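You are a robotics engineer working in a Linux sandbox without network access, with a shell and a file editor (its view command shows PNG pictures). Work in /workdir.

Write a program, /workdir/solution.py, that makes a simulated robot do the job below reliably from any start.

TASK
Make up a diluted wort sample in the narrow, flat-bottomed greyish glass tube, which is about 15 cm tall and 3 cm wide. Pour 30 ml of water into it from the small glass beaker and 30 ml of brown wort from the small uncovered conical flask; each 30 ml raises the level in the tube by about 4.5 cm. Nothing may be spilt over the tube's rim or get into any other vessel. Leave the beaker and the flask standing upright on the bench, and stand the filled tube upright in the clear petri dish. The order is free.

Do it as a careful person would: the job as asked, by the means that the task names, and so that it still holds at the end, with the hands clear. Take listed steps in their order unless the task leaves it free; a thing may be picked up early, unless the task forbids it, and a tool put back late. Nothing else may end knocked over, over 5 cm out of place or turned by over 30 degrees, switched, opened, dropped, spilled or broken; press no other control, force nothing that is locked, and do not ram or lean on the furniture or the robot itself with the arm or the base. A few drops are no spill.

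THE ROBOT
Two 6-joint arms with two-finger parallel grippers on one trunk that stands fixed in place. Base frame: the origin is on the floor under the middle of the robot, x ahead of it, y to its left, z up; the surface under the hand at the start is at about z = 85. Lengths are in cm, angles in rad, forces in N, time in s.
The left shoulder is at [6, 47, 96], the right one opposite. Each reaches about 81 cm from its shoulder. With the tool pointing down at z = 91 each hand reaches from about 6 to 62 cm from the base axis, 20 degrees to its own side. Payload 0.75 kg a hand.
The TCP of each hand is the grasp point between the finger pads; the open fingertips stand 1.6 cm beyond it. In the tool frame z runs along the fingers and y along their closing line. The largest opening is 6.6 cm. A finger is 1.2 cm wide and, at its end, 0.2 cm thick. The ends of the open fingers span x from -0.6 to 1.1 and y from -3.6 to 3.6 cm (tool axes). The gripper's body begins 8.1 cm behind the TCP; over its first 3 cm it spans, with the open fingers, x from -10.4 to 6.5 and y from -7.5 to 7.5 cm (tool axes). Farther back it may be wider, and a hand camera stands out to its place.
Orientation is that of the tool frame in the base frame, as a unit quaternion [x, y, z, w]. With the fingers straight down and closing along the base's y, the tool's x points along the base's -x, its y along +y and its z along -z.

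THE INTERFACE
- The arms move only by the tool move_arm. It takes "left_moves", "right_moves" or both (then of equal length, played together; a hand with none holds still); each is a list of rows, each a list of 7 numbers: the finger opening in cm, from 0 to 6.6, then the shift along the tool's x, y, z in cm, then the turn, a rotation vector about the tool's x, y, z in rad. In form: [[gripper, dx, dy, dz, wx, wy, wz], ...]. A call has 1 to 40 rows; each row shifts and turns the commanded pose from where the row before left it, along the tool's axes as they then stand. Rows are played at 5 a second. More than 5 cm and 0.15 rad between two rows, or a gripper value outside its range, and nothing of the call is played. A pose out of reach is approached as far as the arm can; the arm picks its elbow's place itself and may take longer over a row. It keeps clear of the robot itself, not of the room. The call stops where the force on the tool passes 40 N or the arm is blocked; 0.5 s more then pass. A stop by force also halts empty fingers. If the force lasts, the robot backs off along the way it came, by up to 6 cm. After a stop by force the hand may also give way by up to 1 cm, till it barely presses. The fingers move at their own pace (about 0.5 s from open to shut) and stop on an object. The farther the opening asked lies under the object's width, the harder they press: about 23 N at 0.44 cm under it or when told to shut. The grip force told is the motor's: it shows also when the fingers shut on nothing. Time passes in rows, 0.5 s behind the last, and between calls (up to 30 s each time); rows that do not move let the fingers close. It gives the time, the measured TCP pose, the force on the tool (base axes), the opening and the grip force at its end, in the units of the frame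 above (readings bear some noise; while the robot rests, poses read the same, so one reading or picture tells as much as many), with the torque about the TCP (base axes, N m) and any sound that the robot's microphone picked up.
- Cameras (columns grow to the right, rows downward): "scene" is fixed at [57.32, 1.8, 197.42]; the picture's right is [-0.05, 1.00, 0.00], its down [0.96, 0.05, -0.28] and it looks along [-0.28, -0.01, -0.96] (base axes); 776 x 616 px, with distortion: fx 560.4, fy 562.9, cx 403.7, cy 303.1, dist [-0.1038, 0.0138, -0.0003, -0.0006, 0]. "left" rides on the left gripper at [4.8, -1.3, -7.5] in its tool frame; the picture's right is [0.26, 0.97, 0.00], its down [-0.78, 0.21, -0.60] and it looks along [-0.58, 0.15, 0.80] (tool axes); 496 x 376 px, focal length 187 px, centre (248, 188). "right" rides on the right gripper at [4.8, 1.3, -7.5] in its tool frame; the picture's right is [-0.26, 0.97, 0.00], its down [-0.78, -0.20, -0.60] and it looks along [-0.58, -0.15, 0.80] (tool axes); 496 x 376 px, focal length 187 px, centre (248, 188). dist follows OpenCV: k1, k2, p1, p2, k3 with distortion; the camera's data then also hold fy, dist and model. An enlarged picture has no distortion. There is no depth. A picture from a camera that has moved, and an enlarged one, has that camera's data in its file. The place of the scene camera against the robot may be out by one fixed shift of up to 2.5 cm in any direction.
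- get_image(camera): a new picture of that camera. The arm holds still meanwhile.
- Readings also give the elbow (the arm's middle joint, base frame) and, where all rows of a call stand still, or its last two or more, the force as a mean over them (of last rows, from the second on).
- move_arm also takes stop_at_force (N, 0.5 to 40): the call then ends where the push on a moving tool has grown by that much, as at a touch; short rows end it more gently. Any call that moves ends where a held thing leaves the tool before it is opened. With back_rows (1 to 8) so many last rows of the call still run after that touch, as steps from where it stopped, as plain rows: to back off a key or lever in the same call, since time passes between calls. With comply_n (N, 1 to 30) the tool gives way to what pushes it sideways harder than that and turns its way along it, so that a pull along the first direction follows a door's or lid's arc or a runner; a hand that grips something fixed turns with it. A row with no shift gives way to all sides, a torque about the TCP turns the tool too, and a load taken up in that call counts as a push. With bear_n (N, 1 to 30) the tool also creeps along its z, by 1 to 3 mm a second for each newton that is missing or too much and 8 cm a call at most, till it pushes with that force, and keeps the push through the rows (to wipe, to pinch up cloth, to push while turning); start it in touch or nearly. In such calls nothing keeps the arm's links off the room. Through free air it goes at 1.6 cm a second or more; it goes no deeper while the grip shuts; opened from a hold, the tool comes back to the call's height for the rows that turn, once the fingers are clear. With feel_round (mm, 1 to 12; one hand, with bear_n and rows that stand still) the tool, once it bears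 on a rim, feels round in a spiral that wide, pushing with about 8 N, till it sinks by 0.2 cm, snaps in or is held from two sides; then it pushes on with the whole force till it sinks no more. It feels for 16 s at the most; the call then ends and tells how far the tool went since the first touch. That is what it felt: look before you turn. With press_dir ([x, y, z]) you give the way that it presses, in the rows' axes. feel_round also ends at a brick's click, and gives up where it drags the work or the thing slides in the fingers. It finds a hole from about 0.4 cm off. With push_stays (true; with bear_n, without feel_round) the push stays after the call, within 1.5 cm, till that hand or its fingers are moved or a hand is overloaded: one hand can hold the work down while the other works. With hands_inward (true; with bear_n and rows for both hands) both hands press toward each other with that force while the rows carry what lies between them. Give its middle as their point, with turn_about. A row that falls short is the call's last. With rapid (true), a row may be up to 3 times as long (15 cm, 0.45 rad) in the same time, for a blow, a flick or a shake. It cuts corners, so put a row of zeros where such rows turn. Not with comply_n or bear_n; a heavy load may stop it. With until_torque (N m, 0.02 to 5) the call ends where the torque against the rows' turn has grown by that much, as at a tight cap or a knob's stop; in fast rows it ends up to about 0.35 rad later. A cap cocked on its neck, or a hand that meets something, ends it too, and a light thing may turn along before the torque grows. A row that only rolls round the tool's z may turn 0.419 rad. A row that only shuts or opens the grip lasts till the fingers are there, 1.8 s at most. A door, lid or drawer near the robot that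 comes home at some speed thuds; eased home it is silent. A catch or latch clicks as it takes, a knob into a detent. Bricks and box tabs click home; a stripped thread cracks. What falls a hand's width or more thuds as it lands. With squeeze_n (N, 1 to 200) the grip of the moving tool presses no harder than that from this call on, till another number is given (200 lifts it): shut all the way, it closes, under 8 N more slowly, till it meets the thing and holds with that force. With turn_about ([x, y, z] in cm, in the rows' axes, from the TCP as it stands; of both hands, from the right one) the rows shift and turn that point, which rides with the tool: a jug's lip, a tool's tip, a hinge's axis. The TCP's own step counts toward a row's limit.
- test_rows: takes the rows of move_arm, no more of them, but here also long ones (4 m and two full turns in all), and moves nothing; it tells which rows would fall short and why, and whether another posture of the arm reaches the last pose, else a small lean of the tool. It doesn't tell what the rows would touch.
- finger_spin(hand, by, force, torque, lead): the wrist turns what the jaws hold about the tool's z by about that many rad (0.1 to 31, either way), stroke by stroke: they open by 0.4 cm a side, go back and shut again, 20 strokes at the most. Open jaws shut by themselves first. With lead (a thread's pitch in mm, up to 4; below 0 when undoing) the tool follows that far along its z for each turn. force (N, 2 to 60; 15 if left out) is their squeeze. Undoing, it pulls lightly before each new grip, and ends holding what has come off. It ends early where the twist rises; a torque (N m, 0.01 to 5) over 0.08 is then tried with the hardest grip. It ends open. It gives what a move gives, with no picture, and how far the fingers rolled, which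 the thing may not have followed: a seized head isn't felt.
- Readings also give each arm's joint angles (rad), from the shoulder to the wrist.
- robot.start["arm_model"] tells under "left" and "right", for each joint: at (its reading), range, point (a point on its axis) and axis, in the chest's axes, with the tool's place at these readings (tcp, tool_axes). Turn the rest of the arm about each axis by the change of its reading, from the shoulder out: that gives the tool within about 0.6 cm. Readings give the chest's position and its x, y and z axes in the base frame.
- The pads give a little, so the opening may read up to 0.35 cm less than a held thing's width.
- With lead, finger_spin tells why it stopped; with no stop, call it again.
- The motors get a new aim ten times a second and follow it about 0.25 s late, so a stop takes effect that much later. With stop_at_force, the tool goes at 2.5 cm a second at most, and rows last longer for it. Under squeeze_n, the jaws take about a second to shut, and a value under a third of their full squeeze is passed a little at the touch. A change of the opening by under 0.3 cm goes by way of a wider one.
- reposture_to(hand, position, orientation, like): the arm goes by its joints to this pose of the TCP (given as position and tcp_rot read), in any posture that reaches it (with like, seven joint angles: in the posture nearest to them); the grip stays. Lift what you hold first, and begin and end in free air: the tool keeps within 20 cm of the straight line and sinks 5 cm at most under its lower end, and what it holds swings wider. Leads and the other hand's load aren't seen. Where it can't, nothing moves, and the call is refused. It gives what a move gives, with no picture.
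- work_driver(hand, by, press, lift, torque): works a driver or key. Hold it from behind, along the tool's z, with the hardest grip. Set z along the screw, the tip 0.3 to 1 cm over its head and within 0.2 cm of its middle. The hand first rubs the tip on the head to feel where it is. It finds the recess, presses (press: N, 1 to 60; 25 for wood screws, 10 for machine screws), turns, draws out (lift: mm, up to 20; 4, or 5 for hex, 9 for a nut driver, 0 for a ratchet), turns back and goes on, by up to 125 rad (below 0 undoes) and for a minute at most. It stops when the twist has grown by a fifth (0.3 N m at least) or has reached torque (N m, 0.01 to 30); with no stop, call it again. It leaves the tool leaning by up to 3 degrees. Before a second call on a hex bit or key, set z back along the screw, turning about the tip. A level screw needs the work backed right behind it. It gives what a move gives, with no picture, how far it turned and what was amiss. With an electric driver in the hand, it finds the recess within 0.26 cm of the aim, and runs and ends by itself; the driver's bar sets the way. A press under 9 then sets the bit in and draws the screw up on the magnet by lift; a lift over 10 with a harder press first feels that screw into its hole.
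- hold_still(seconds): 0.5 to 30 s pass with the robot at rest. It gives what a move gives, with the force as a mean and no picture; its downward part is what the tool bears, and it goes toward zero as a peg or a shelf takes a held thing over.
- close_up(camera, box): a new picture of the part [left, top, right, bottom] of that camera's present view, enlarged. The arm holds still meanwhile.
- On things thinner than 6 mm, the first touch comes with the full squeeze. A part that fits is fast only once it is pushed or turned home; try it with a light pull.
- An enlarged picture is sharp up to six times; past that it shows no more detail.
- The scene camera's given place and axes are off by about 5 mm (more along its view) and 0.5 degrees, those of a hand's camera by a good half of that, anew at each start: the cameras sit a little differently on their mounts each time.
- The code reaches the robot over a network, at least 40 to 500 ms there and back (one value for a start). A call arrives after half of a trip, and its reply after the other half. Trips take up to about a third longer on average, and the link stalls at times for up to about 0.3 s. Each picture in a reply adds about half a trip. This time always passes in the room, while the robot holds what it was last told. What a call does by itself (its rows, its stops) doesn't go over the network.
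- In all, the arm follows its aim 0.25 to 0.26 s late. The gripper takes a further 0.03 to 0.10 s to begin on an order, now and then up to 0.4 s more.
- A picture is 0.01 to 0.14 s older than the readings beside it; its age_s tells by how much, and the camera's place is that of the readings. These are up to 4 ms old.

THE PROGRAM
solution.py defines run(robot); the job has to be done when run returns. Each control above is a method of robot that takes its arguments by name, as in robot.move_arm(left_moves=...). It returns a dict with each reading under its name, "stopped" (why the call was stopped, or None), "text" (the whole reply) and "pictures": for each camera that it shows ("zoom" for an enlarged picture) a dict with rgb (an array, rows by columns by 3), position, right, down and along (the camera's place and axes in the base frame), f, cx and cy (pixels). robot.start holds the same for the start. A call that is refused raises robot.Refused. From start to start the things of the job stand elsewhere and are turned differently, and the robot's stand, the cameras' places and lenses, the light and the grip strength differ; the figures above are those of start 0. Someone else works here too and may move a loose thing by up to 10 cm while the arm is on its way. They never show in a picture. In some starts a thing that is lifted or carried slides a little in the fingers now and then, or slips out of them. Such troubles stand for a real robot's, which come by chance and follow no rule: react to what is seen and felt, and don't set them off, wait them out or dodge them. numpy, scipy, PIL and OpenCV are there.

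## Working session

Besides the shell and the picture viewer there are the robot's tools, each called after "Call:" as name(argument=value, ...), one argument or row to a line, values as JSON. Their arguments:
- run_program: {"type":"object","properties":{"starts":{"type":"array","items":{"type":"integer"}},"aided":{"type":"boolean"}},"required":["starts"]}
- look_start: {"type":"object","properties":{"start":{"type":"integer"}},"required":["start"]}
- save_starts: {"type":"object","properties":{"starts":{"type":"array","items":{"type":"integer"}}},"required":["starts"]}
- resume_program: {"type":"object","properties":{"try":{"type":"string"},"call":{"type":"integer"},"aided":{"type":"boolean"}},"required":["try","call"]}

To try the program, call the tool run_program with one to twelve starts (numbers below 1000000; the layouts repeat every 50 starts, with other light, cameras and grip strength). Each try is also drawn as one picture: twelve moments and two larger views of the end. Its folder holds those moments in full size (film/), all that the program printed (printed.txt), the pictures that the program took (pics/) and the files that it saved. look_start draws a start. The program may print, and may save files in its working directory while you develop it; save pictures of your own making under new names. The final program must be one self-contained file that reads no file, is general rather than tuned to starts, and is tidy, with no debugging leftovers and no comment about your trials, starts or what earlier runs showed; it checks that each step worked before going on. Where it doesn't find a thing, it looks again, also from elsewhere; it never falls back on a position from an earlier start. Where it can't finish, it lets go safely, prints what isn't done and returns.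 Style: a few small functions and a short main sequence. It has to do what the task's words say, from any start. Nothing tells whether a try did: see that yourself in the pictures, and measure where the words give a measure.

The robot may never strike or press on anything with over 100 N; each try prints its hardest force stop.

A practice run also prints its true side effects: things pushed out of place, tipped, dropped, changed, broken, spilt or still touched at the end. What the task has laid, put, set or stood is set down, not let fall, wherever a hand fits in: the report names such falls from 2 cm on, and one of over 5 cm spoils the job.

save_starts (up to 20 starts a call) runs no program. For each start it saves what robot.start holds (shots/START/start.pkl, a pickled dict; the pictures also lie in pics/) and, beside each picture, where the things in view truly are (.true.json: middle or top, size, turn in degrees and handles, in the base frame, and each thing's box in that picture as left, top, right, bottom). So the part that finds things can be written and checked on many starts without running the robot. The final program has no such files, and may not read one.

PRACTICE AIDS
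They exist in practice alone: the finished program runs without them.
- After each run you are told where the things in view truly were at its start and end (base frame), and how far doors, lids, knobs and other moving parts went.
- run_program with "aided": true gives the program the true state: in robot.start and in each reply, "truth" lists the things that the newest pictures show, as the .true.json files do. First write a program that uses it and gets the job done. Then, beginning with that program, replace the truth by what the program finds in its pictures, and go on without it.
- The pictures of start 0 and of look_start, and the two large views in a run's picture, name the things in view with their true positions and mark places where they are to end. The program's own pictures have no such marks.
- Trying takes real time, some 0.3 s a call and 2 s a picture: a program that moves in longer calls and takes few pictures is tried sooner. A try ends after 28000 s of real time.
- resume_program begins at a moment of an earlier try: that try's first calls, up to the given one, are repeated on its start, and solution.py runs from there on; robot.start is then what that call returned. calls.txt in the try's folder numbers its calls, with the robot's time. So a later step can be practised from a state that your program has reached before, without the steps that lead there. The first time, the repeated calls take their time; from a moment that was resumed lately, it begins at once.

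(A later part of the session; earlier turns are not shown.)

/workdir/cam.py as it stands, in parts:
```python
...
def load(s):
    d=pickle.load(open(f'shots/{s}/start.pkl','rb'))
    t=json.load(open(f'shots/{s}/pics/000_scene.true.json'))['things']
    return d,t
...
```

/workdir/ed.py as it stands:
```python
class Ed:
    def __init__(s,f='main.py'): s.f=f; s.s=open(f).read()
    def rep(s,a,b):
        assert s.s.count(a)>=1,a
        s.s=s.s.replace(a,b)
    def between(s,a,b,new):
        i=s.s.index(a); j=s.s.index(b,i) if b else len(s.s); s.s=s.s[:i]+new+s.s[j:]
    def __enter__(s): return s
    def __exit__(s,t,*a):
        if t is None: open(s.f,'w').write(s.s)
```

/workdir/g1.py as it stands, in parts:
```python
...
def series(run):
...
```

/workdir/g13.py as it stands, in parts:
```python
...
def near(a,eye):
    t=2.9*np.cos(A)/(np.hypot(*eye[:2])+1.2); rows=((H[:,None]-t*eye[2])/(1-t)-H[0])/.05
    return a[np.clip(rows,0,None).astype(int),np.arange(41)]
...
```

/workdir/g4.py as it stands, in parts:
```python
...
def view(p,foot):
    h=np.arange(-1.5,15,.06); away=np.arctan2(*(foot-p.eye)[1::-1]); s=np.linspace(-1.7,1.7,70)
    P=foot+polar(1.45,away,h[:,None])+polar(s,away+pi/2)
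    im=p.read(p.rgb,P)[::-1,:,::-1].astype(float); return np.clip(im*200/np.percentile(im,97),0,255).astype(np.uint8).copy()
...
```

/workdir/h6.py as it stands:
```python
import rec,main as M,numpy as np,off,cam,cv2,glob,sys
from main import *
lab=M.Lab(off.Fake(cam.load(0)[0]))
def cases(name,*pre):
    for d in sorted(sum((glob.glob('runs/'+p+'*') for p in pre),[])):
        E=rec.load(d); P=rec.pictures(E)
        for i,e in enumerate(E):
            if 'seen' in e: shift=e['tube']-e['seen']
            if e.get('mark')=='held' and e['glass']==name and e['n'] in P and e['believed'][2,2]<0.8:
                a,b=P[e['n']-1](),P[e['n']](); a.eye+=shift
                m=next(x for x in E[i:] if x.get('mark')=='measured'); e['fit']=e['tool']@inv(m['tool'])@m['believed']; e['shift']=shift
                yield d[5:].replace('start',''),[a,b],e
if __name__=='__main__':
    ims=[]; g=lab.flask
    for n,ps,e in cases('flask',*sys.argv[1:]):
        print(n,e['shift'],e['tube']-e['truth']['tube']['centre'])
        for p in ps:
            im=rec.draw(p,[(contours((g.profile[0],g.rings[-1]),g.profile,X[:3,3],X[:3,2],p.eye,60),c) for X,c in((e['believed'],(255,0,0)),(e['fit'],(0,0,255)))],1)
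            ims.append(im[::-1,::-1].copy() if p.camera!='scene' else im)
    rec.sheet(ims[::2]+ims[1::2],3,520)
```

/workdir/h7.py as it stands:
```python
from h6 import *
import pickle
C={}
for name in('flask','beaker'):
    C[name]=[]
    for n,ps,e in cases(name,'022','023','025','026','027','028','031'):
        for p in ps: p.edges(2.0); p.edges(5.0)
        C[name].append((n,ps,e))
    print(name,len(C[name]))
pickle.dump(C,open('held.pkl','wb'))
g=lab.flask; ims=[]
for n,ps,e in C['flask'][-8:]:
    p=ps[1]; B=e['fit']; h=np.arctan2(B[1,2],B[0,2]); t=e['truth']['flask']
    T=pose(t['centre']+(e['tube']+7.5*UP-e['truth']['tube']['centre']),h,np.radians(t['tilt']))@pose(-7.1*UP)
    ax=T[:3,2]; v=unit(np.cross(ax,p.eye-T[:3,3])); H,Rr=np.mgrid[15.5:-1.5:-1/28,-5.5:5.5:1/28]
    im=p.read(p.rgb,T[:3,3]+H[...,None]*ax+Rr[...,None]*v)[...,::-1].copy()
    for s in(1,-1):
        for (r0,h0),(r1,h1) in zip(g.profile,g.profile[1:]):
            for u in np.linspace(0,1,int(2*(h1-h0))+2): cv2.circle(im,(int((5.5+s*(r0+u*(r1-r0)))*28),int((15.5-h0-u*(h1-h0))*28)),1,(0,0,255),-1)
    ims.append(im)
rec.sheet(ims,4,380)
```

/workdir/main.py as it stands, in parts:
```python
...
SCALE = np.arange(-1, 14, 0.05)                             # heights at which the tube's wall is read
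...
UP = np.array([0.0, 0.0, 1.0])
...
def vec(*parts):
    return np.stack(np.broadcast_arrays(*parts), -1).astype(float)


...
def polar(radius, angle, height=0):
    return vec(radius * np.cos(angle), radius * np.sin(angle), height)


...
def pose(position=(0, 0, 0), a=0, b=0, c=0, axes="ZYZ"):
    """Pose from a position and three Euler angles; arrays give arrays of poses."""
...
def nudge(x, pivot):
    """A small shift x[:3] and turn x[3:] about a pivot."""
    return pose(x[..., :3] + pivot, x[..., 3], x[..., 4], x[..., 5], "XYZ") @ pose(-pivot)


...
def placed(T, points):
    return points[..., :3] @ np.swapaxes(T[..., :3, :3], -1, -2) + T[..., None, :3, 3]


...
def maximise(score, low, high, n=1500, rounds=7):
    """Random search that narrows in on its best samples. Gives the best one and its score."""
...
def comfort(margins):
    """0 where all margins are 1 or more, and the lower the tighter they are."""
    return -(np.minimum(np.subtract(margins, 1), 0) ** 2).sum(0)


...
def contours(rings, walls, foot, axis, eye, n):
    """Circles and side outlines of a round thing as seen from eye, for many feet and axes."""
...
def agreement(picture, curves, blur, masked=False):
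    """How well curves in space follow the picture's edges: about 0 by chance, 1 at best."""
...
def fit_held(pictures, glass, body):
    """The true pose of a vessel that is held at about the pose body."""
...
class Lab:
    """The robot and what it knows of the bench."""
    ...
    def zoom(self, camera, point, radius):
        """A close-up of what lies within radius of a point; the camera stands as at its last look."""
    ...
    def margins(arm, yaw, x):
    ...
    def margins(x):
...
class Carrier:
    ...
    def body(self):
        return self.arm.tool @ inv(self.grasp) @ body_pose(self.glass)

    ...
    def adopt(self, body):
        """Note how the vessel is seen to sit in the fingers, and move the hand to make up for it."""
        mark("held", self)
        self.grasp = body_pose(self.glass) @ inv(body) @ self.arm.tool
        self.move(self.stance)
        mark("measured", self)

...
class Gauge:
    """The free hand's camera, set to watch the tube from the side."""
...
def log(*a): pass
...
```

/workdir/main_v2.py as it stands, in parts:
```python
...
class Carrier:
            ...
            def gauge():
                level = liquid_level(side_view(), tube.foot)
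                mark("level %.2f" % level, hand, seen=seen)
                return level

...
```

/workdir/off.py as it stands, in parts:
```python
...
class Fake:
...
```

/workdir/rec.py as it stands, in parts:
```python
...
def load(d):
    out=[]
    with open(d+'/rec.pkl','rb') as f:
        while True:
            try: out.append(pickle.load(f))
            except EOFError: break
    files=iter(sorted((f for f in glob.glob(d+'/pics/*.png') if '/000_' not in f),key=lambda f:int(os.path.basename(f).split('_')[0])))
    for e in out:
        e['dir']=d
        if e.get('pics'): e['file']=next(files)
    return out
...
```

View /workdir/m.png

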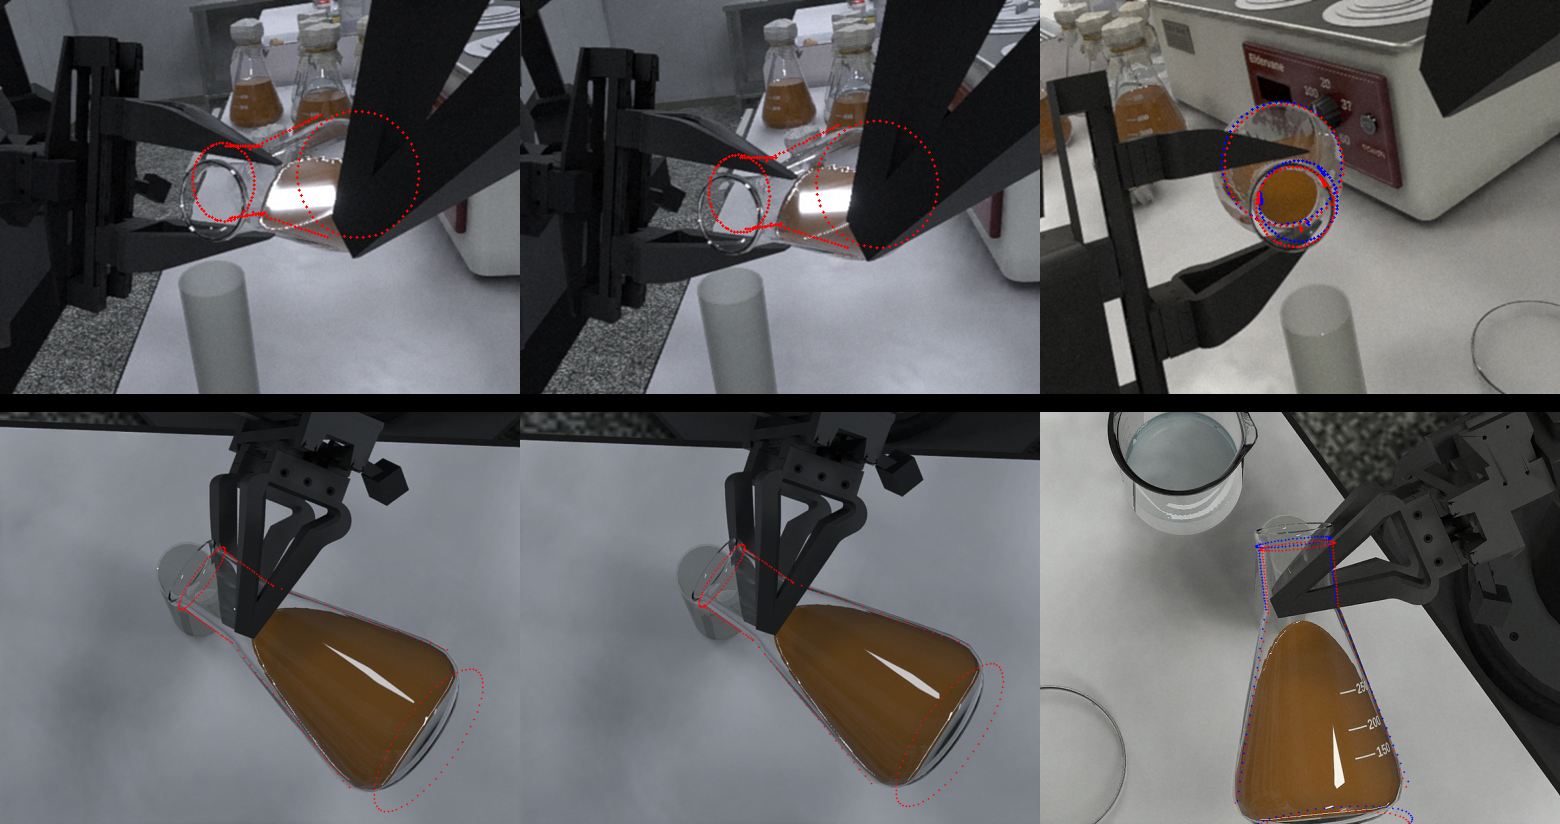

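```bash
cd /workdir; sed -i "s/'026','027',//; s/rec.sheet(ims,4,380)/rec.sheet(ims[:5],5,308)/" h7.py; python3 h7.py
```

```text
flask 31
beaker 31
```

View /workdir/m.png

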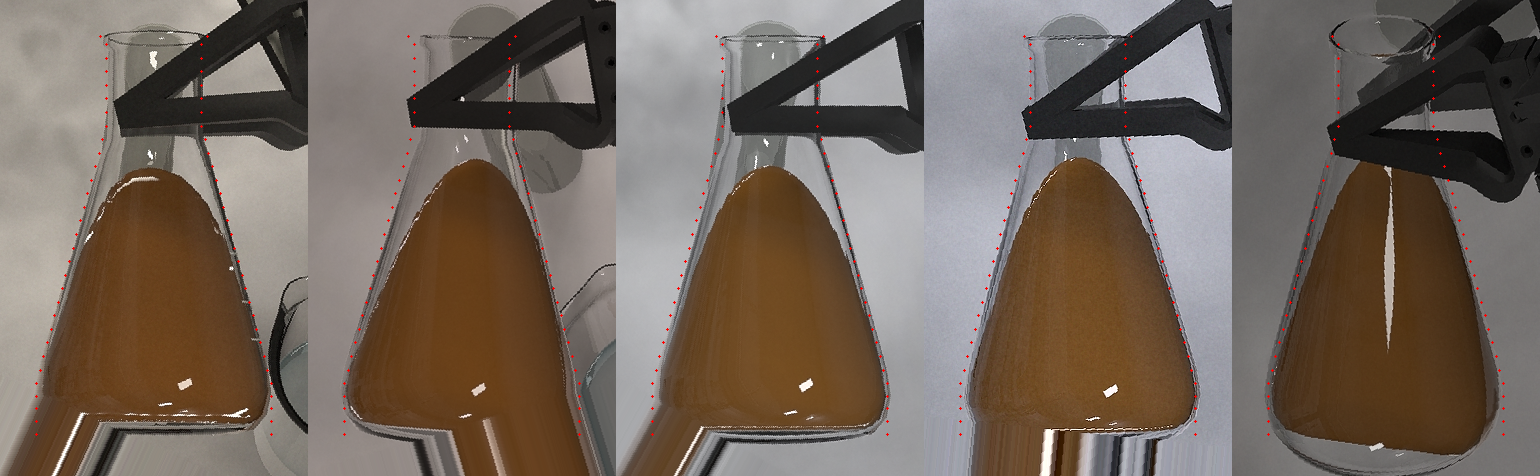

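```bash
cd /workdir; cat > h8.py <<'E'
from h6 import *
import pickle,multiprocessing as mp
C=pickle.load(open('held.pkl','rb'))
NEW=((3.5,0),(4.1,1.5),(1.62,10.7),(1.62,13.7),(1.85,14.2))
def fit(ps,g,body,prof,wr,rx,base,blur=2.0,starts=1,rough=5.0):
    pivot=vec(-g.grip_at[0],0,g.grip_at[1]); reach=np.array([rx,1.5,1.5,.3,.1,0])
    def match(x,blur):
        T=body@nudge(x,pivot); f,a=T[:,:3,3],T[:,:3,2]
        v=[wr*agreement(p,contours(g.rings[-1:],(),f,a,p.eye,48),blur)+(1-wr)*agreement(p,contours(prof[:base],prof,f,a,p.eye,48),blur) for p in ps]
        return np.mean(v,0)*(1-0.1*((x[:,:5]/reach[:5])**2).sum(1))
    r=[maximise(lambda x:match(x,rough),-reach,reach,4000)[0] for _ in range(starts)]
    near,*far=(maximise(lambda x:match(x,blur),x0-reach/3,x0+reach/3) for x0 in [0*r[0]]+r)
    far=max(far,key=lambda o:o[1]); x,s=far if far[1]>1.15*near[1] else near
    return body@nudge(x,pivot),s
def err(g,e,T):
    B=e['believed']; h=np.arctan2(T[1,2],T[0,2]); t=e['truth'][g.name]
    lip=placed(pose(t['centre'],h,np.radians(t['tilt'])),np.array([[g.lip,0,g.height/2]]))[0]-e['truth']['tube']['centre']-7.5*UP
    ax=T[:3,2]; bl=placed(pose(T[:3,3],h,np.arccos(ax[2])),np.array([[g.lip,0,g.height]]))[0]-e['tube']-15*UP
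    return (lip-bl)@pose(a=h)[:3,:3]
def one(a):
    name,i,v=a; n,ps,e=C[name][i]; g=getattr(lab,name)
    T,s=(e['believed'],0) if v=='none' else (e['fit'],0) if v=='old' else fit(ps,g,e['believed'],NEW if name=='flask' and v[0] else g.profile,*v[1:])
    return np.r_[err(g,e,T),s]
if __name__=='__main__':
  with mp.Pool(2) as P:
    for name in sys.argv[1].split(','):
      for v in eval(sys.argv[2]):
        R=np.array(P.map(one,[(name,i,v) for i in range(len(C[name]))])); w=np.argsort(-norm(R[:,:3],axis=1))[:2]
        print(name,v,'mean',R[:,:3].mean(0),'sd',R[:,:3].std(0),'smin %.2f'%R[:,3].min(),[(C[name][i][0],str(R[i])) for i in w],flush=True)
E
time python3 h8.py flask "['none','old',(0,.5,1.4,0),(1,.5,1.4,0),(1,.5,1.4,1),(1,.35,1.4,1),(1,.65,1.4,1)]"
```

```text
flask none mean [ 0.14 -0.    0.01] sd [0.27 0.24 0.27] smin 0.00 [('028_111', '[ 0.46 -0.05 -0.94  0.  ]'), ('025_111', '[ 0.5  -0.01 -0.78  0.  ]')]
flask old mean [ 0.04  0.06 -0.04] sd [0.22 0.11 0.24] smin 0.00 [('028_111', '[ 0.46 -0.05 -0.94  0.  ]'), ('025_111', '[ 0.5  -0.01 -0.78  0.  ]')]
flask (0, 0.5, 1.4, 0) mean [-0.05  0.07 -0.05] sd [0.09 0.12 0.08] smin 0.41 [('025_268', '[-0.16  0.56 -0.06  0.43]'), ('028_529', '[-0.3   0.11 -0.03  0.47]')]
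flask (1, 0.5, 1.4, 0) mean [-0.1   0.06 -0.08] sd [0.08 0.1  0.13] smin 0.44 [('025_111', '[-0.14  0.06 -0.53  0.45]'), ('028_529', '[-0.31  0.18  0.01  0.53]')]
flask (1, 0.5, 1.4, 1) mean [-0.11  0.05 -0.08] sd [0.09 0.09 0.1 ] smin 0.35 [('025_111', '[-0.24  0.05 -0.26  0.39]'), ('028_529', '[-0.31  0.17  0.02  0.45]')]
flask (1, 0.35, 1.4, 1) mean [-0.11  0.05 -0.08] sd [0.1  0.09 0.1 ] smin 0.34 [('028_529', '[-0.34  0.14  0.07  0.43]'), ('025_111', '[-0.26  0.05 -0.23  0.38]')]
flask (1, 0.65, 1.4, 1) mean [-0.1   0.06 -0.08] sd [0.09 0.1  0.1 ] smin 0.36 [('028_529', '[-0.33  0.15 -0.04  0.46]'), ('025_215', '[-0.23  0.24 -0.07  0.45]')]
real	0m39.841s
user	1m7.600s
sys	0m7.521s
```

```bash
cd /workdir; python3 h8.py beaker "['none','old',(0,.5,1.4,0),(0,.5,1.4,1),(0,.5,1.0,1)]"; cat > h9.py <<'E'
from h8 import *
def two(a):
    name,i,k,v=a; n,ps,e=C[name][i]; g=getattr(lab,name); r=np.random.default_rng(i*10+k)
    B=e['believed']@nudge(r.uniform(-1,1,6)*(.3,.8,1.0,.22,0,0),vec(-g.grip_at[0],0,g.grip_at[1]))
    T,s=fit(ps,g,B,NEW if name=='flask' and v[0] else g.profile,*v[1:]); return np.r_[err(g,e,T),s]
with mp.Pool(2) as P:
    for name in('flask','beaker'):
      for v in eval(sys.argv[1]):
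        R=np.array(P.map(two,[(name,i,k,v) for i in range(len(C[name])) for k in range(2)])); d=norm(R[:,:3],axis=1)
        print(name,v,'sd',R[:,:3].std(0),'bad',(d>.6).sum(),d.max().round(2),R[d>.6,3],flush=True)
E
python3 h9.py "[(1,.5,1.4,0),(1,.5,1.4,1),(1,.5,1.4,1,2.0,3)]"
```

```text
beaker none mean [0.02 0.18 0.07] sd [0.37 0.33 0.18] smin 0.00 [('028_789', '[-1.5  0.7 -0.6  0. ]'), ('025_425', '[ 0.41 -0.86 -0.02  0.  ]')]
beaker old mean [-0.03 -0.01 -0.  ] sd [0.09 0.08 0.13] smin 0.00 [('022_59', '[-0.03  0.03 -0.31  0.  ]'), ('025_268', '[ 0.05 -0.04  0.28  0.  ]')]
beaker (0, 0.5, 1.4, 0) mean [ 0.02 -0.    0.01] sd [0.07 0.08 0.13] smin 0.36 [('022_59', '[-0.03  0.04 -0.33  0.46]'), ('023_2', '[ 0.12 -0.06  0.23  0.45]')]
beaker (0, 0.5, 1.4, 1) mean [-0.02 -0.02 -0.01] sd [0.08 0.08 0.14] smin 0.30 [('022_59', '[ 0.    0.02 -0.36  0.42]'), ('025_268', '[ 0.05 -0.05  0.28  0.41]')]
beaker (0, 0.5, 1.0, 1) mean [-0.03 -0.01 -0.  ] sd [0.08 0.08 0.13] smin 0.29 [('022_59', '[-0.01  0.02 -0.31  0.42]'), ('025_111', '[-0.12 -0.03 -0.24  0.4 ]')]
flask (1, 0.5, 1.4, 0) sd [0.09 0.11 0.12] bad 0 0.52 []
flask (1, 0.5, 1.4, 1) sd [0.1  0.09 0.12] bad 0 0.52 []
flask (1, 0.5, 1.4, 1, 2.0, 3) sd [0.09 0.09 0.11] bad 0 0.53 []
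beaker (1, 0.5, 1.4, 0) sd [0.14 0.13 0.16] bad 1 1.17 [0.34]
beaker (1, 0.5, 1.4, 1) sd [0.08 0.08 0.15] bad 0 0.41 []
beaker (1, 0.5, 1.4, 1, 2.0, 3) sd [0.08 0.09 0.15] bad 0 0.44 []
```

```bash
cd /workdir; python3 - <<'E'
from ed import Ed
with Ed() as e:
    e.rep("reach = np.array([0.8, 1.5, 1.5, 0.3, 0.1, 0])\n","reach = np.array([1.4, 1.5, 1.5, 0.3, 0.1, 0])\n    rim, rest = (glass.rings[-1:], ()), (glass.profile[:1], glass.profile)\n")
    e.between("        views = [agreement(","        return np.mean(views",'''        views = [agreement(picture, contours(*part, T[:, :3, 3], T[:, :3, 2], picture.eye, 48), blur)
                 for picture in pictures for part in (rim, rest)]
''')
    e.rep("far[1] > 1.25 * near[1]","far[1] > 1.15 * near[1]")
    e.rep("((4.2, 0), (4.2, 1.8), (1.7, 11.0), (1.7, 13.9), (1.9, 14.2))","((3.5, 0), (4.1, 1.5), (1.62, 10.7), (1.62, 13.7), (1.85, 14.2))")
    e.rep('''    middle = hand.stance[:3] - polar(4, hand.stance[3])
    hand.adopt(fit_held([gauge.view(middle), lab.zoom("scene", middle, 10)], glass, hand.body))''','''    middle = hand.stance[:3] - polar(5, hand.stance[3])
    hand.adopt(fit_held([gauge.view(middle), lab.zoom("scene", middle, 10)], glass, hand.body))''')
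E
cat g4.py
```

```text
"""raw rectified views of the tube during pours: g4.py glass run..."""
import sys,g1,rec,main as M,numpy as np,cv2
from main import *
def view(p,foot):
    h=np.arange(-1.5,15,.06); away=np.arctan2(*(foot-p.eye)[1::-1]); s=np.linspace(-1.7,1.7,70)
    P=foot+polar(1.45,away,h[:,None])+polar(s,away+pi/2)
    im=p.read(p.rgb,P)[::-1,:,::-1].astype(float); return np.clip(im*200/np.percentile(im,97),0,255).astype(np.uint8).copy()
rows=[]
for run in sys.argv[2:]:
    run,a=run.split(':')
    for S in g1.series(run):
        if S[0][3]['glass']!=sys.argv[1]: continue
        row=[]
        for n,p,f,e in (S[:1]+S[int(a):])[:22]:
            im=view(p,f); L=float(e['mark'].split()[-1]); y=int((15-np.nan_to_num(L))/.06); cv2.line(im,(0,y),(8,y),(0,0,255),2); cv2.putText(im,e['mark'][0]+str(n),(2,12),0,.4,(255,0,0),1); row.append(np.pad(im,((0,3),(0,3),(0,0))))
        row=np.hstack(row); rows.append(np.pad(row,((0,0),(0,22*73-row.shape[1]),(0,0))))
im=np.vstack(rows); cv2.imwrite('m.png',im[:,:np.nonzero(im.sum((0,2)))[0].max()])
```

```bash
cd /workdir; sed -n 1,14p g1.py; cat > g5.py <<'E'
import sys,g1,rec,main as M,numpy as np,cv2,off,cam
from main import *
lab=M.Lab(off.Fake(cam.load(0)[0]))
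def walls(p,f):
    G=Gauge.__new__(Gauge); G.lab=lab; lab.tube.foot=f; G.view=lambda q:p; return G.walls()
if __name__=='__main__':
  rows=[]
  for a in sys.argv[1:]:
    run,k=a.split(':'); S=[S for S in g1.series(run) if S[0][3]['glass']=='flask'][0]
    far=walls(*S[0][1:3])[0]; top=1.6; dry=np.where(SCALE[:,None,None]>top,far,np.median(far[abs(SCALE-top-.6)<.6],0)); row=[]
    for n,p,f,e in S[int(k):]:
        light,warm=np.moveaxis(walls(p,f)[0]-dry,-1,0); above=SCALE>5.3
        light,warm=light-np.percentile(light[above],55),warm-np.percentile(warm[above],35)
        wet=((warm>.04)|(light>.1)|(light<-.2))
        im=np.hstack([np.clip(128+light*500,0,255),np.clip(60+warm*1500,0,255),wet*255.,np.zeros((300,6))])[::-1][130:].astype(np.uint8).copy(); cv2.putText(im,str(n),(2,12),0,.4,255,1); row.append(im)
    row=np.hstack(row[:12]); rows.append(np.pad(row,((0,4),(0,129*12-row.shape[1]))))
  cv2.imwrite('m.png',np.vstack(rows))
E
python3 g5.py 031_start813:-11 031_start808:-11 031_start803:-13
```

```text
import sys,rec,main as M,numpy as np,cv2
from main import *
def series(run):
    E=rec.load('runs/'+run); P=rec.pictures(E); out=[]; last=None
    lab=None
    for e in E:
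        if e['call']=='mark' and 'level' in e['mark']:
            p=P[max(n for n in P if n<=e['n'])]()
            if last!=e['glass']:
                out.append([]); last=e['glass']
                seen=e.get('seen')
                if seen is None:
                    import off,cam; tube=M.Lab(off.Fake(cam.load(0)[0])).tube
                    seen,_=maximise(lambda f:standing_match(p,tube,f,2.),e['tube']-1.5,e['tube']+1.5,4000)
```

View /workdir/m.png

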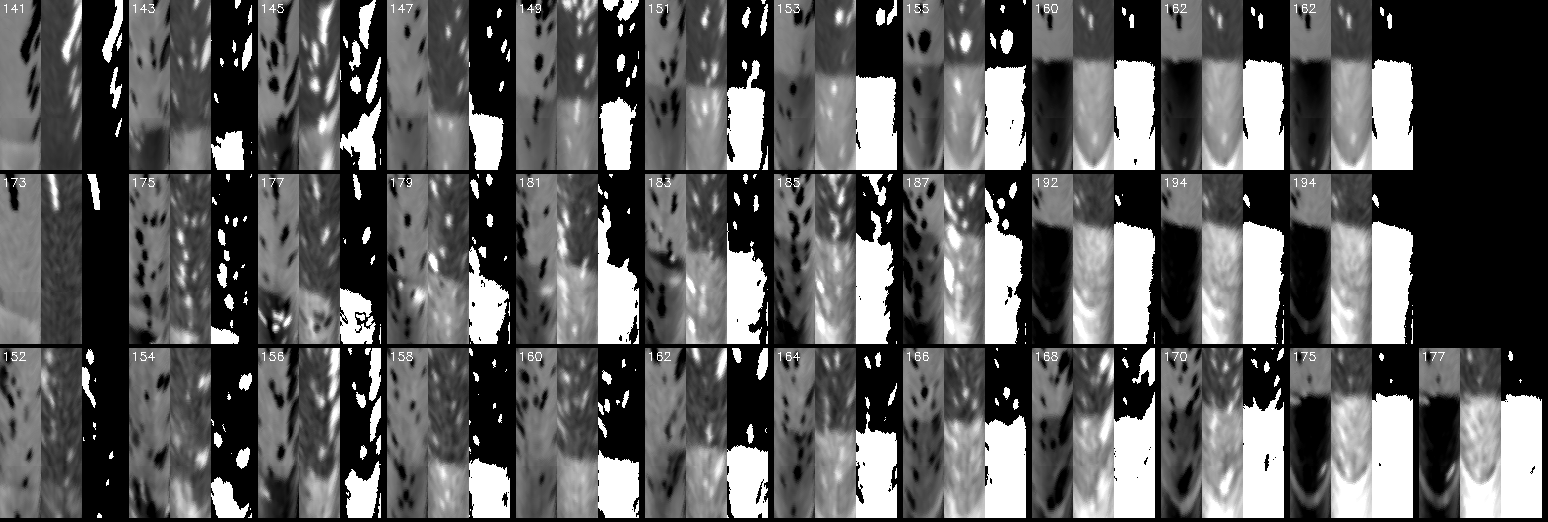

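```bash
cd /workdir; cat > g6.py <<'E'
from g5 import *
import glob,pickle,os
W=pickle.load(open('wort.pkl','rb')) if os.path.exists('wort.pkl') else {}
for d in sorted(glob.glob('runs/0[2-9]*')):
    if d not in W and os.path.exists(d+'/rec.pkl') and d[5:8]>='022':
        try: S=[S for S in g1.series(d[5:]) if S[0][3]['glass']=='flask']
        except Exception as x: S=None
        W[d]=[(n,walls(p,f)[0].astype(np.float32)) for n,p,f,e in S[0] if 'final' not in e['mark']] if S else None
pickle.dump(W,open('wort.pkl','wb'))
def read(S,th,cov):
    far=S[0][1]; top=1.6; dry=np.where(SCALE[:,None,None]>top,far,np.median(far[abs(SCALE-top-.6)<.6],0)); L=.3; o=[]; q=[]
    for n,w in S:
        light,warm=np.moveaxis(w-dry,-1,0); above=SCALE>min(L+5,12.5)
        light,warm=light-np.percentile(light[above],55),warm-np.percentile(warm[above],35)
        wet=((warm>th)|(light>.1)|(light<-.2)).astype(np.uint8)
        cover=cv2.morphologyEx(wet,cv2.MORPH_CLOSE,np.ones((5,1))).mean(1)
        l=max(SCALE[np.cumsum(cover-cov).argmax()]+.1,.3); L=max(L,l); o.append(l)
        if L>2: q.append([np.median(np.percentile(warm[abs(SCALE-L+s)<.4],25,axis=1)) for s in(.9,-.9)])
    return np.array(o),np.array(q)
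if __name__=='__main__':
  for d,S in W.items():
    if not S: continue
    a,q=read(S,.04,.75); s=f'{d[5:].replace("start","")} wet {q[:,0].min():.3f} dry {q[:,1].max():.3f}' if len(q) else d
    for v in((.03,.75),(.024,.75)):
        b,_=read(S,*v); s+=' |'+''.join(f' {a[i]:.1f}>{b[i]:.1f}({a[min(i+1,len(a)-1)]:.1f})' for i in np.nonzero(abs(a-b)>.3)[0])
    print(s)
E
python3 g6.py
```

```text
022_10 wet 0.066 dry 0.005 | |
022_5 wet 0.070 dry 0.005 | |
022_56 wet 0.080 dry 0.005 | |
022_59 wet 0.056 dry 0.011 | |
023_2 wet 0.065 dry 0.007 | |
023_21 wet 0.067 dry 0.004 | |
023_23 wet 0.063 dry 0.003 | |
023_34 wet 0.066 dry 0.005 | |
023_37 wet 0.054 dry 0.007 | |
023_5 wet 0.066 dry 0.007 | |
025_111 wet 0.068 dry 0.005 | |
025_162 wet 0.070 dry 0.005 | |
025_215 wet 0.063 dry 0.006 | |
025_268 wet 0.058 dry 0.012 | 0.3>0.8(1.2) | 0.3>0.8(1.2)
025_320 wet 0.075 dry 0.006 | |
025_37 wet 0.049 dry 0.021 | 3.3>4.2(4.3) | 3.3>4.2(4.3)
025_372 wet 0.064 dry 0.007 | |
025_425 wet 0.054 dry 0.006 | |
028_111 wet 0.069 dry 0.009 | |
028_372 wet 0.057 dry 0.004 | |
028_529 wet 0.081 dry 0.004 | |
028_581 wet 0.064 dry 0.006 | |
028_633 wet 0.067 dry 0.002 | |
028_738 wet 0.069 dry 0.010 | |
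028_789 wet 0.068 dry 0.005 | |
031_477 wet 0.061 dry 0.007 | |
031_686 wet 0.071 dry 0.006 | |
031_803 wet 0.056 dry 0.006 | |
031_808 wet 0.039 dry 0.006 | 0.3>1.3(2.0) | 0.3>1.4(2.0)
031_813 wet 0.053 dry 0.009 | 0.3>0.8(0.3) 0.3>1.0(0.3) 0.3>1.7(0.3) 0.3>2.5(3.1) | 0.3>0.9(0.3) 0.3>1.1(0.3) 0.3>1.8(0.3) 0.3>2.6(3.1)
031_819 wet 0.065 dry 0.007 | |
```

```bash
cd /workdir; python3 - <<'E'
from ed import Ed
with Ed() as e:
    e.rep("(warm > 0.04) | (light","(warm > 0.028) | (light")
    e.rep('''        return 2 * comfort(margins(x)) - norm(''','''        foot_cut_off = np.maximum(np.arctan2(x[:, 2], x[:, 1]) - x[:, 3] - 0.07, 0)
        return 2 * comfort(margins(x)) - 5 * foot_cut_off - norm(''')
E
cp main.py main_v11.py; cat > st.sh <<'E'
#!/bin/bash
for d in runs/$1*; do echo "== $d $(grep calib $d/log.txt | awk '{print $NF}') tips $(grep -c tips $d/log.txt)"; grep -E "SKEW|swung|MISHAP|INCH|MOVED|MARK (lean|down).* tube " $d/log.txt | sed -E 's/.*SKEW (-?[0-9]+).*/SKEW \1/; s/.*swung \[.*\] \[ *([-0-9.]+) .*\] (.*)/fit \1 (\2)/; s/.*MARK lean.* true ([0-9]+) .*/true \1;/; s/.*MARK down ([-0-9.]+).* true ([0-9]+) .*/down \1 true \2 |/' | cut -c1-90 | tr '\n' ' '; echo; done
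E
```

```text
(no output)
```

Call:
run_program(
  starts=[686,808,111,851,857,866],
  aided=true,
)

```text
start 686: the program ran to its end; ended at 666 s after 409 calls; force stops 2, the hardest at 40 N; side effects: none; picture: runs/033_start686/film.png
truly, at the start (base frame, cm): small beaker middle [51.1, -7.7, 89.8], turned -20.0 degrees; comparison tube middle [44.5, 9.3, 92.5], turned -19.0 degrees; culture bench top [55.0, -30.0, 85.0], turned -180.0 degrees; small wort flask middle [39.3, 22.4, 92.1], turned -83.0 degrees; petri dish middle [64.2, 4.3, 85.7], turned -51.0 degrees; paper cover middle [47.2, 53.0, 101.0], turned -177.0 degrees; paper cover middle [35.5, 69.6, 101.3], turned -177.0 degrees; paper cover middle [39.3, 42.3, 89.3], turned 180.0 degrees; paper cover middle [47.1, 64.5, 100.9], turned -155.0 degrees; thin glass rod middle [56.9, -55.8, 109.2], turned 180.0 degrees; large wort flask middle [47.2, 53.0, 93.8], turned -177.0 degrees; indicator flask middle [56.4, -56.0, 104.5], turned 180.0 degrees; hot plate dial middle [44.4, -63.5, 93.1], turned to 0.0 degrees (shut 0.0, open 270.0); large wort flask middle [35.5, 69.6, 93.8], turned -177.0 degrees; large water flask middle [47.1, 64.5, 93.8], turned -155.0 degrees; bath lid middle [64.8, 39.5, 104.4], turned -126.0 degrees
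truly, at the end (base frame, cm): small beaker middle [43.6, -23.4, 89.8], turned 12.0 degrees; comparison tube middle [64.0, 4.7, 92.9], turned 17.0 degrees; culture bench top [55.0, -30.0, 85.0], turned -180.0 degrees; small wort flask middle [40.2, 21.9, 92.1], turned -89.0 degrees; petri dish middle [64.2, 4.3, 85.7], turned -51.0 degrees; paper cover middle [39.3, 42.3, 89.3], turned 180.0 degrees
truly, parts that move: hot plate dial turns from 0 (shut) to 270 (open) degrees: 0 at the start, 0 to 0 on the way, 0 at the end; bath power button slides from 0 (shut) to 2 (open) mm: -0 at the start, -0 to -0 on the way, -0 at the end; bath temperature dial turns from 0 (shut) to 300 (open) degrees: 0 at the start, 0 to 0 on the way, 0 at the end; second bench drawer slides from 0 (shut) to 360 (open) mm: 30 at the start, 30 to 30 on the way, 30 at the end
Mishap: stopped in row 12 (left hand): the held thing left the tool; the commanded pose is now the measured one
Mishap: the right hand fell short
Mishap: row 2 steps farther than a row can; nothing moved
Done: the tube stands in the dish, filled to 9.2 cm.

start 808: the program ran to its end; ended at 534 s after 291 calls; force stops 0; side effects: small wort flask was let fall 4 cm into its place; picture: runs/033_start808/film.png
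truly, at the start (base frame, cm): small beaker middle [40.0, -11.8, 89.8], turned -41.0 degrees; comparison tube middle [44.9, 10.5, 92.5], turned 17.0 degrees; culture bench top [60.0, -30.0, 85.0], turned 180.0 degrees; small wort flask middle [48.0, 26.1, 92.1], turned 82.0 degrees; petri dish middle [55.8, -2.0, 85.7], turned 84.0 degrees; paper cover middle [52.2, 53.0, 101.0], turned -177.0 degrees; paper cover middle [40.5, 69.6, 101.3], turned -177.0 degrees; paper cover middle [44.3, 42.3, 89.3], turned 180.0 degrees; paper cover middle [52.1, 64.5, 100.9], turned -156.0 degrees; large wort flask middle [52.2, 53.0, 93.8], turned -177.0 degrees; large wort flask middle [40.5, 69.6, 93.8], turned -177.0 degrees; large water flask middle [52.1, 64.5, 93.8], turned -156.0 degrees; bath lid middle [69.8, 39.5, 104.4], turned -126.0 degrees; bath ring middle [69.8, 39.5, 103.2], turned 180.0 degrees; bath lid middle [69.8, 57.1, 104.4], turned -160.0 degrees; bath ring middle [69.8, 57.1, 103.2], turned 180.0 degrees
truly, at the end (base frame, cm): small beaker middle [40.4, -12.0, 89.8], turned -35.0 degrees; comparison tube middle [55.4, -2.3, 92.9], turned 28.0 degrees; culture bench top [60.0, -30.0, 85.0], turned 180.0 degrees; small wort flask middle [48.3, 23.5, 92.1], turned 84.0 degrees; petri dish middle [55.8, -2.0, 85.7], turned 84.0 degrees; paper cover middle [44.3, 42.3, 89.3], turned 180.0 degrees
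truly, parts that move: bath power button slides from 0 (shut) to 2 (open) mm: -0 at the start, -0 to -0 on the way, -0 at the end; bath temperature dial turns from 0 (shut) to 300 (open) degrees: 0 at the start, 0 to 0 on the way, 0 at the end; third bench drawer slides from 0 (shut) to 360 (open) mm: 0 at the start, 0 to 0 on the way, 0 at the end; second bench drawer slides from 0 (shut) to 360 (open) mm: 30 at the start, 30 to 30 on the way, 30 at the end
Mishap: stopped in row 13 (left hand): the held thing left the tool; the commanded pose is now the measured one
Done: the tube stands in the dish, filled to 9.1 cm.

start 111: the program ran to its end; ended at 509 s after 301 calls; force stops 0; side effects: none; picture: runs/033_start111/film.png
truly, at the start (base frame, cm): small beaker middle [40.2, -4.2, 89.8], turned -92.0 degrees; comparison tube middle [44.1, 11.6, 92.5], turned 87.0 degrees; culture bench top [60.0, -30.0, 85.0], turned -180.0 degrees; small wort flask middle [44.7, 29.4, 92.1], turned -145.0 degrees; petri dish middle [70.3, -13.6, 85.7], turned 128.0 degrees; paper cover middle [52.2, 53.0, 101.0], turned -177.0 degrees; paper cover middle [40.5, 69.6, 101.3], turned -177.0 degrees; paper cover middle [44.3, 42.3, 89.3], turned 180.0 degrees; paper cover middle [52.1, 64.5, 100.9], turned -155.0 degrees; thin glass rod middle [61.9, -55.8, 109.2], turned 180.0 degrees; large wort flask middle [52.2, 53.0, 93.8], turned -177.0 degrees; hot plate dial middle [49.4, -63.5, 93.1], turned to 0.0 degrees (shut 0.0, open 270.0); large wort flask middle [40.5, 69.6, 93.8], turned -177.0 degrees; indicator flask middle [61.4, -56.0, 104.5], turned 180.0 degrees; large water flask middle [52.1, 64.5, 93.8], turned -155.0 degrees; paper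 cover middle [52.4, 77.5, 100.9], turned -157.0 degrees
truly, at the end (base frame, cm): small beaker middle [46.6, -27.1, 89.8], turned -60.0 degrees; comparison tube middle [70.1, -14.1, 92.9], turned 75.0 degrees; culture bench top [60.0, -30.0, 85.0], turned -180.0 degrees; small wort flask middle [44.3, 30.7, 92.1], turned -145.0 degrees; petri dish middle [70.3, -13.6, 85.7], turned 128.0 degrees; paper cover middle [44.3, 42.3, 89.3], turned 180.0 degrees
truly, parts that move: hot plate dial turns from 0 (shut) to 270 (open) degrees: 0 at the start, 0 to 0 on the way, 0 at the end; third bench drawer slides from 0 (shut) to 360 (open) mm: 0 at the start, 0 to 0 on the way, 0 at the end; bath temperature dial turns from 0 (shut) to 300 (open) degrees: 0 at the start, 0 to 0 on the way, 0 at the end; fourth bench drawer slides from 0 (shut) to 360 (open) mm: 0 at the start, 0 to 0 on the way, 0 at the end; second bench drawer slides from 0 (shut) to 360 (open) mm: 30 at the start, 30 to 30 on the way, 30 at the end
Done: the tube stands in the dish, filled to 9.5 cm.

start 851: the program ran to its end; ended at 685 s after 317 calls; force stops 0; side effects: none; picture: runs/033_start851/film.png
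truly, at the start (base frame, cm): small beaker middle [37.3, -5.4, 89.8], turned -11.0 degrees; comparison tube middle [48.1, 7.6, 92.5], turned 161.0 degrees; culture bench top [60.0, -35.0, 85.0], turned 180.0 degrees; small wort flask middle [45.7, 17.9, 92.1], turned -92.0 degrees; petri dish middle [61.4, -0.5, 85.7], turned 84.0 degrees; paper cover middle [40.5, 64.6, 101.3], turned -177.0 degrees; paper cover middle [52.2, 48.0, 101.0], turned -177.0 degrees; paper cover middle [52.1, 59.5, 100.9], turned -156.0 degrees; paper cover middle [44.3, 37.3, 89.3], turned 180.0 degrees; large wort flask middle [40.5, 64.6, 93.8], turned -177.0 degrees; large wort flask middle [52.2, 48.0, 93.8], turned -177.0 degrees; large water flask middle [52.1, 59.5, 93.8], turned -156.0 degrees; paper cover middle [52.4, 72.5, 100.9], turned -157.0 degrees; bath lid middle [69.8, 52.1, 104.4], turned -160.0 degrees; bath ring middle [69.8, 52.1, 103.2], turned 180.0 degrees; large water flask middle [52.4, 72.5, 93.8], turned -157.0 degrees
truly, at the end (base frame, cm): small beaker middle [37.4, -5.3, 89.8], turned -8.0 degrees; comparison tube middle [61.0, -0.4, 92.9], turned -148.0 degrees; culture bench top [60.0, -35.0, 85.0], turned 180.0 degrees; small wort flask middle [46.3, 18.2, 92.1], turned -94.0 degrees; petri dish middle [61.4, -0.5, 85.7], turned 85.0 degrees; paper cover middle [44.3, 37.3, 89.3], turned 180.0 degrees
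truly, parts that move: bath temperature dial turns from 0 (shut) to 300 (open) degrees: 0 at the start, 0 to 0 on the way, 0 at the end; bath power button slides from 0 (shut) to 2 (open) mm: -0 at the start, -0 to -0 on the way, -0 at the end; third bench drawer slides from 0 (shut) to 360 (open) mm: 0 at the start, 0 to 0 on the way, 0 at the end; second bench drawer slides from 0 (shut) to 360 (open) mm: 30 at the start, 30 to 30 on the way, 30 at the end
Done: the tube stands in the dish, filled to 9.3 cm.

start 857: the program ran to its end; ended at 607 s after 347 calls; force stops 0; side effects: none; picture: runs/033_start857/film.png
truly, at the start (base frame, cm): small beaker middle [38.4, -5.9, 89.8], turned -15.0 degrees; comparison tube middle [50.5, 18.3, 92.5], turned -122.0 degrees; culture bench top [55.0, -30.0, 85.0], turned -180.0 degrees; small wort flask middle [37.2, 28.7, 92.1], turned 98.0 degrees; petri dish middle [69.8, -9.6, 85.7], turned 46.0 degrees; paper cover middle [47.2, 53.0, 101.0], turned -177.0 degrees; paper cover middle [35.5, 69.6, 101.3], turned -177.0 degrees; paper cover middle [39.3, 42.3, 89.3], turned 180.0 degrees; paper cover middle [47.1, 64.5, 100.9], turned -155.0 degrees; thin glass rod middle [56.9, -55.8, 109.2], turned 180.0 degrees; large wort flask middle [47.2, 53.0, 93.8], turned -177.0 degrees; indicator flask middle [56.4, -56.0, 104.5], turned 180.0 degrees; hot plate dial middle [44.4, -63.5, 93.1], turned to 0.0 degrees (shut 0.0, open 270.0); large wort flask middle [35.5, 69.6, 93.8], turned -177.0 degrees; large water flask middle [47.1, 64.5, 93.8], turned -155.0 degrees; bath lid middle [64.8, 39.5, 104.4], turned -126.0 degrees
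truly, at the end (base frame, cm): small beaker middle [38.7, -5.7, 89.8], turned -22.0 degrees; comparison tube middle [69.2, -8.8, 92.9], turned 129.0 degrees; culture bench top [55.0, -30.0, 85.0], turned -180.0 degrees; small wort flask middle [38.2, 27.3, 92.1], turned 99.0 degrees; petri dish middle [69.8, -9.6, 85.7], turned 46.0 degrees; paper cover middle [39.3, 42.3, 89.3], turned 180.0 degrees
truly, parts that move: hot plate dial turns from 0 (shut) to 270 (open) degrees: 0 at the start, 0 to 0 on the way, 0 at the end; bath temperature dial turns from 0 (shut) to 300 (open) degrees: 0 at the start, 0 to 0 on the way, 0 at the end; bath power button slides from 0 (shut) to 2 (open) mm: -0 at the start, -0 to -0 on the way, -0 at the end; second bench drawer slides from 0 (shut) to 360 (open) mm: 30 at the start, 30 to 30 on the way, 30 at the end
Mishap: the left hand fell short
Done: the tube stands in the dish, filled to 9.4 cm.

start 866: the program ran to its end; ended at 721 s after 387 calls; force stops 0; side effects: none; picture: runs/033_start866/film.png
truly, at the start (base frame, cm): small beaker middle [36.0, 29.8, 89.8], turned 118.0 degrees; comparison tube middle [38.4, 57.1, 92.5], turned -105.0 degrees; culture bench top [50.0, 5.0, 85.0], turned -180.0 degrees; small wort flask middle [32.5, 66.4, 92.1], turned -133.0 degrees; petri dish middle [62.9, 37.4, 85.7], turned 65.0 degrees; hot plate dial middle [39.4, -28.5, 93.1], turned to 0.0 degrees (shut 0.0, open 270.0); thin glass rod middle [51.9, -20.8, 109.2], turned 180.0 degrees; indicator flask middle [51.4, -21.0, 104.5], turned 180.0 degrees; methods file cover middle [56.7, -66.0, 94.8], turned to -0.0 degrees (shut 0.0, open 180.0); count sheet middle [57.5, -65.5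, 94.9], its own corners [[41.1, -57.7, 94.9], [44.7, -78.4, 94.9], [73.9, -73.3, 94.9], [70.3, -52.6, 94.8]], 100% lying open; methods file middle [56.7, -66.0, 93.1], turned 178.0 degrees; bath power button middle [50.4, 51.7, 95.2], slid to -0.0 (shut 0.0, open 0.2); cell counts file cover middle [57.1, -66.0, 91.5], turned to -0.0 degrees (shut 0.0, open 180.0); hot plate middle [51.7, -22.5, 90.0], turned 180.0 degrees; cell counts file middle [57.1, -66.0, 89.8], turned -178.0 degrees; bath temperature dial middle [49.7, 57.4, 94.9], turned to 0.0 degrees (shut 0.0, open 300.0)
truly, at the end (base frame, cm): small beaker middle [35.9, 29.7, 89.8], turned 113.0 degrees; comparison tube middle [63.1, 37.0, 92.9], turned -115.0 degrees; culture bench top [50.0, 5.0, 85.0], turned -180.0 degrees; small wort flask middle [32.6, 66.0, 92.1], turned -133.0 degrees; petri dish middle [62.9, 37.4, 85.7], turned 65.0 degrees; hot plate dial middle [39.4, -28.5, 93.1], turned to 0.0 degrees (shut 0.0, open 270.0); thin glass rod middle [51.9, -20.8, 109.2], turned 180.0 degrees; indicator flask middle [51.4, -21.0, 104.5], turned 180.0 degrees
truly, parts that move: hot plate dial turns from 0 (shut) to 270 (open) degrees: 0 at the start, 0 to 0 on the way, 0 at the end; methods file cover turns from 0 (shut) to 180 (open) degrees: -0 at the start, -0 to -0 on the way, -0 at the end; bath power button slides from 0 (shut) to 2 (open) mm: -0 at the start, -0 to -0 on the way, -0 at the end; cell counts file cover turns from 0 (shut) to 180 (open) degrees: -0 at the start, -0 to -0 on the way, -0 at the end; bath temperature dial turns from 0 (shut) to 300 (open) degrees: 0 at the start, 0 to 0 on the way, 0 at the end; brew log file cover turns from 0 (shut) to 180 (open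) degrees: -0 at the start, -0 to -0 on the way, -0 at the end; second bench drawer slides from 0 (shut) to 360 (open) mm: 30 at the start, 30 to 30 on the way, 30 at the end
Mishap: the dish is not seen where it was
Done: the tube stands in the dish, filled to 9.7 cm.
```

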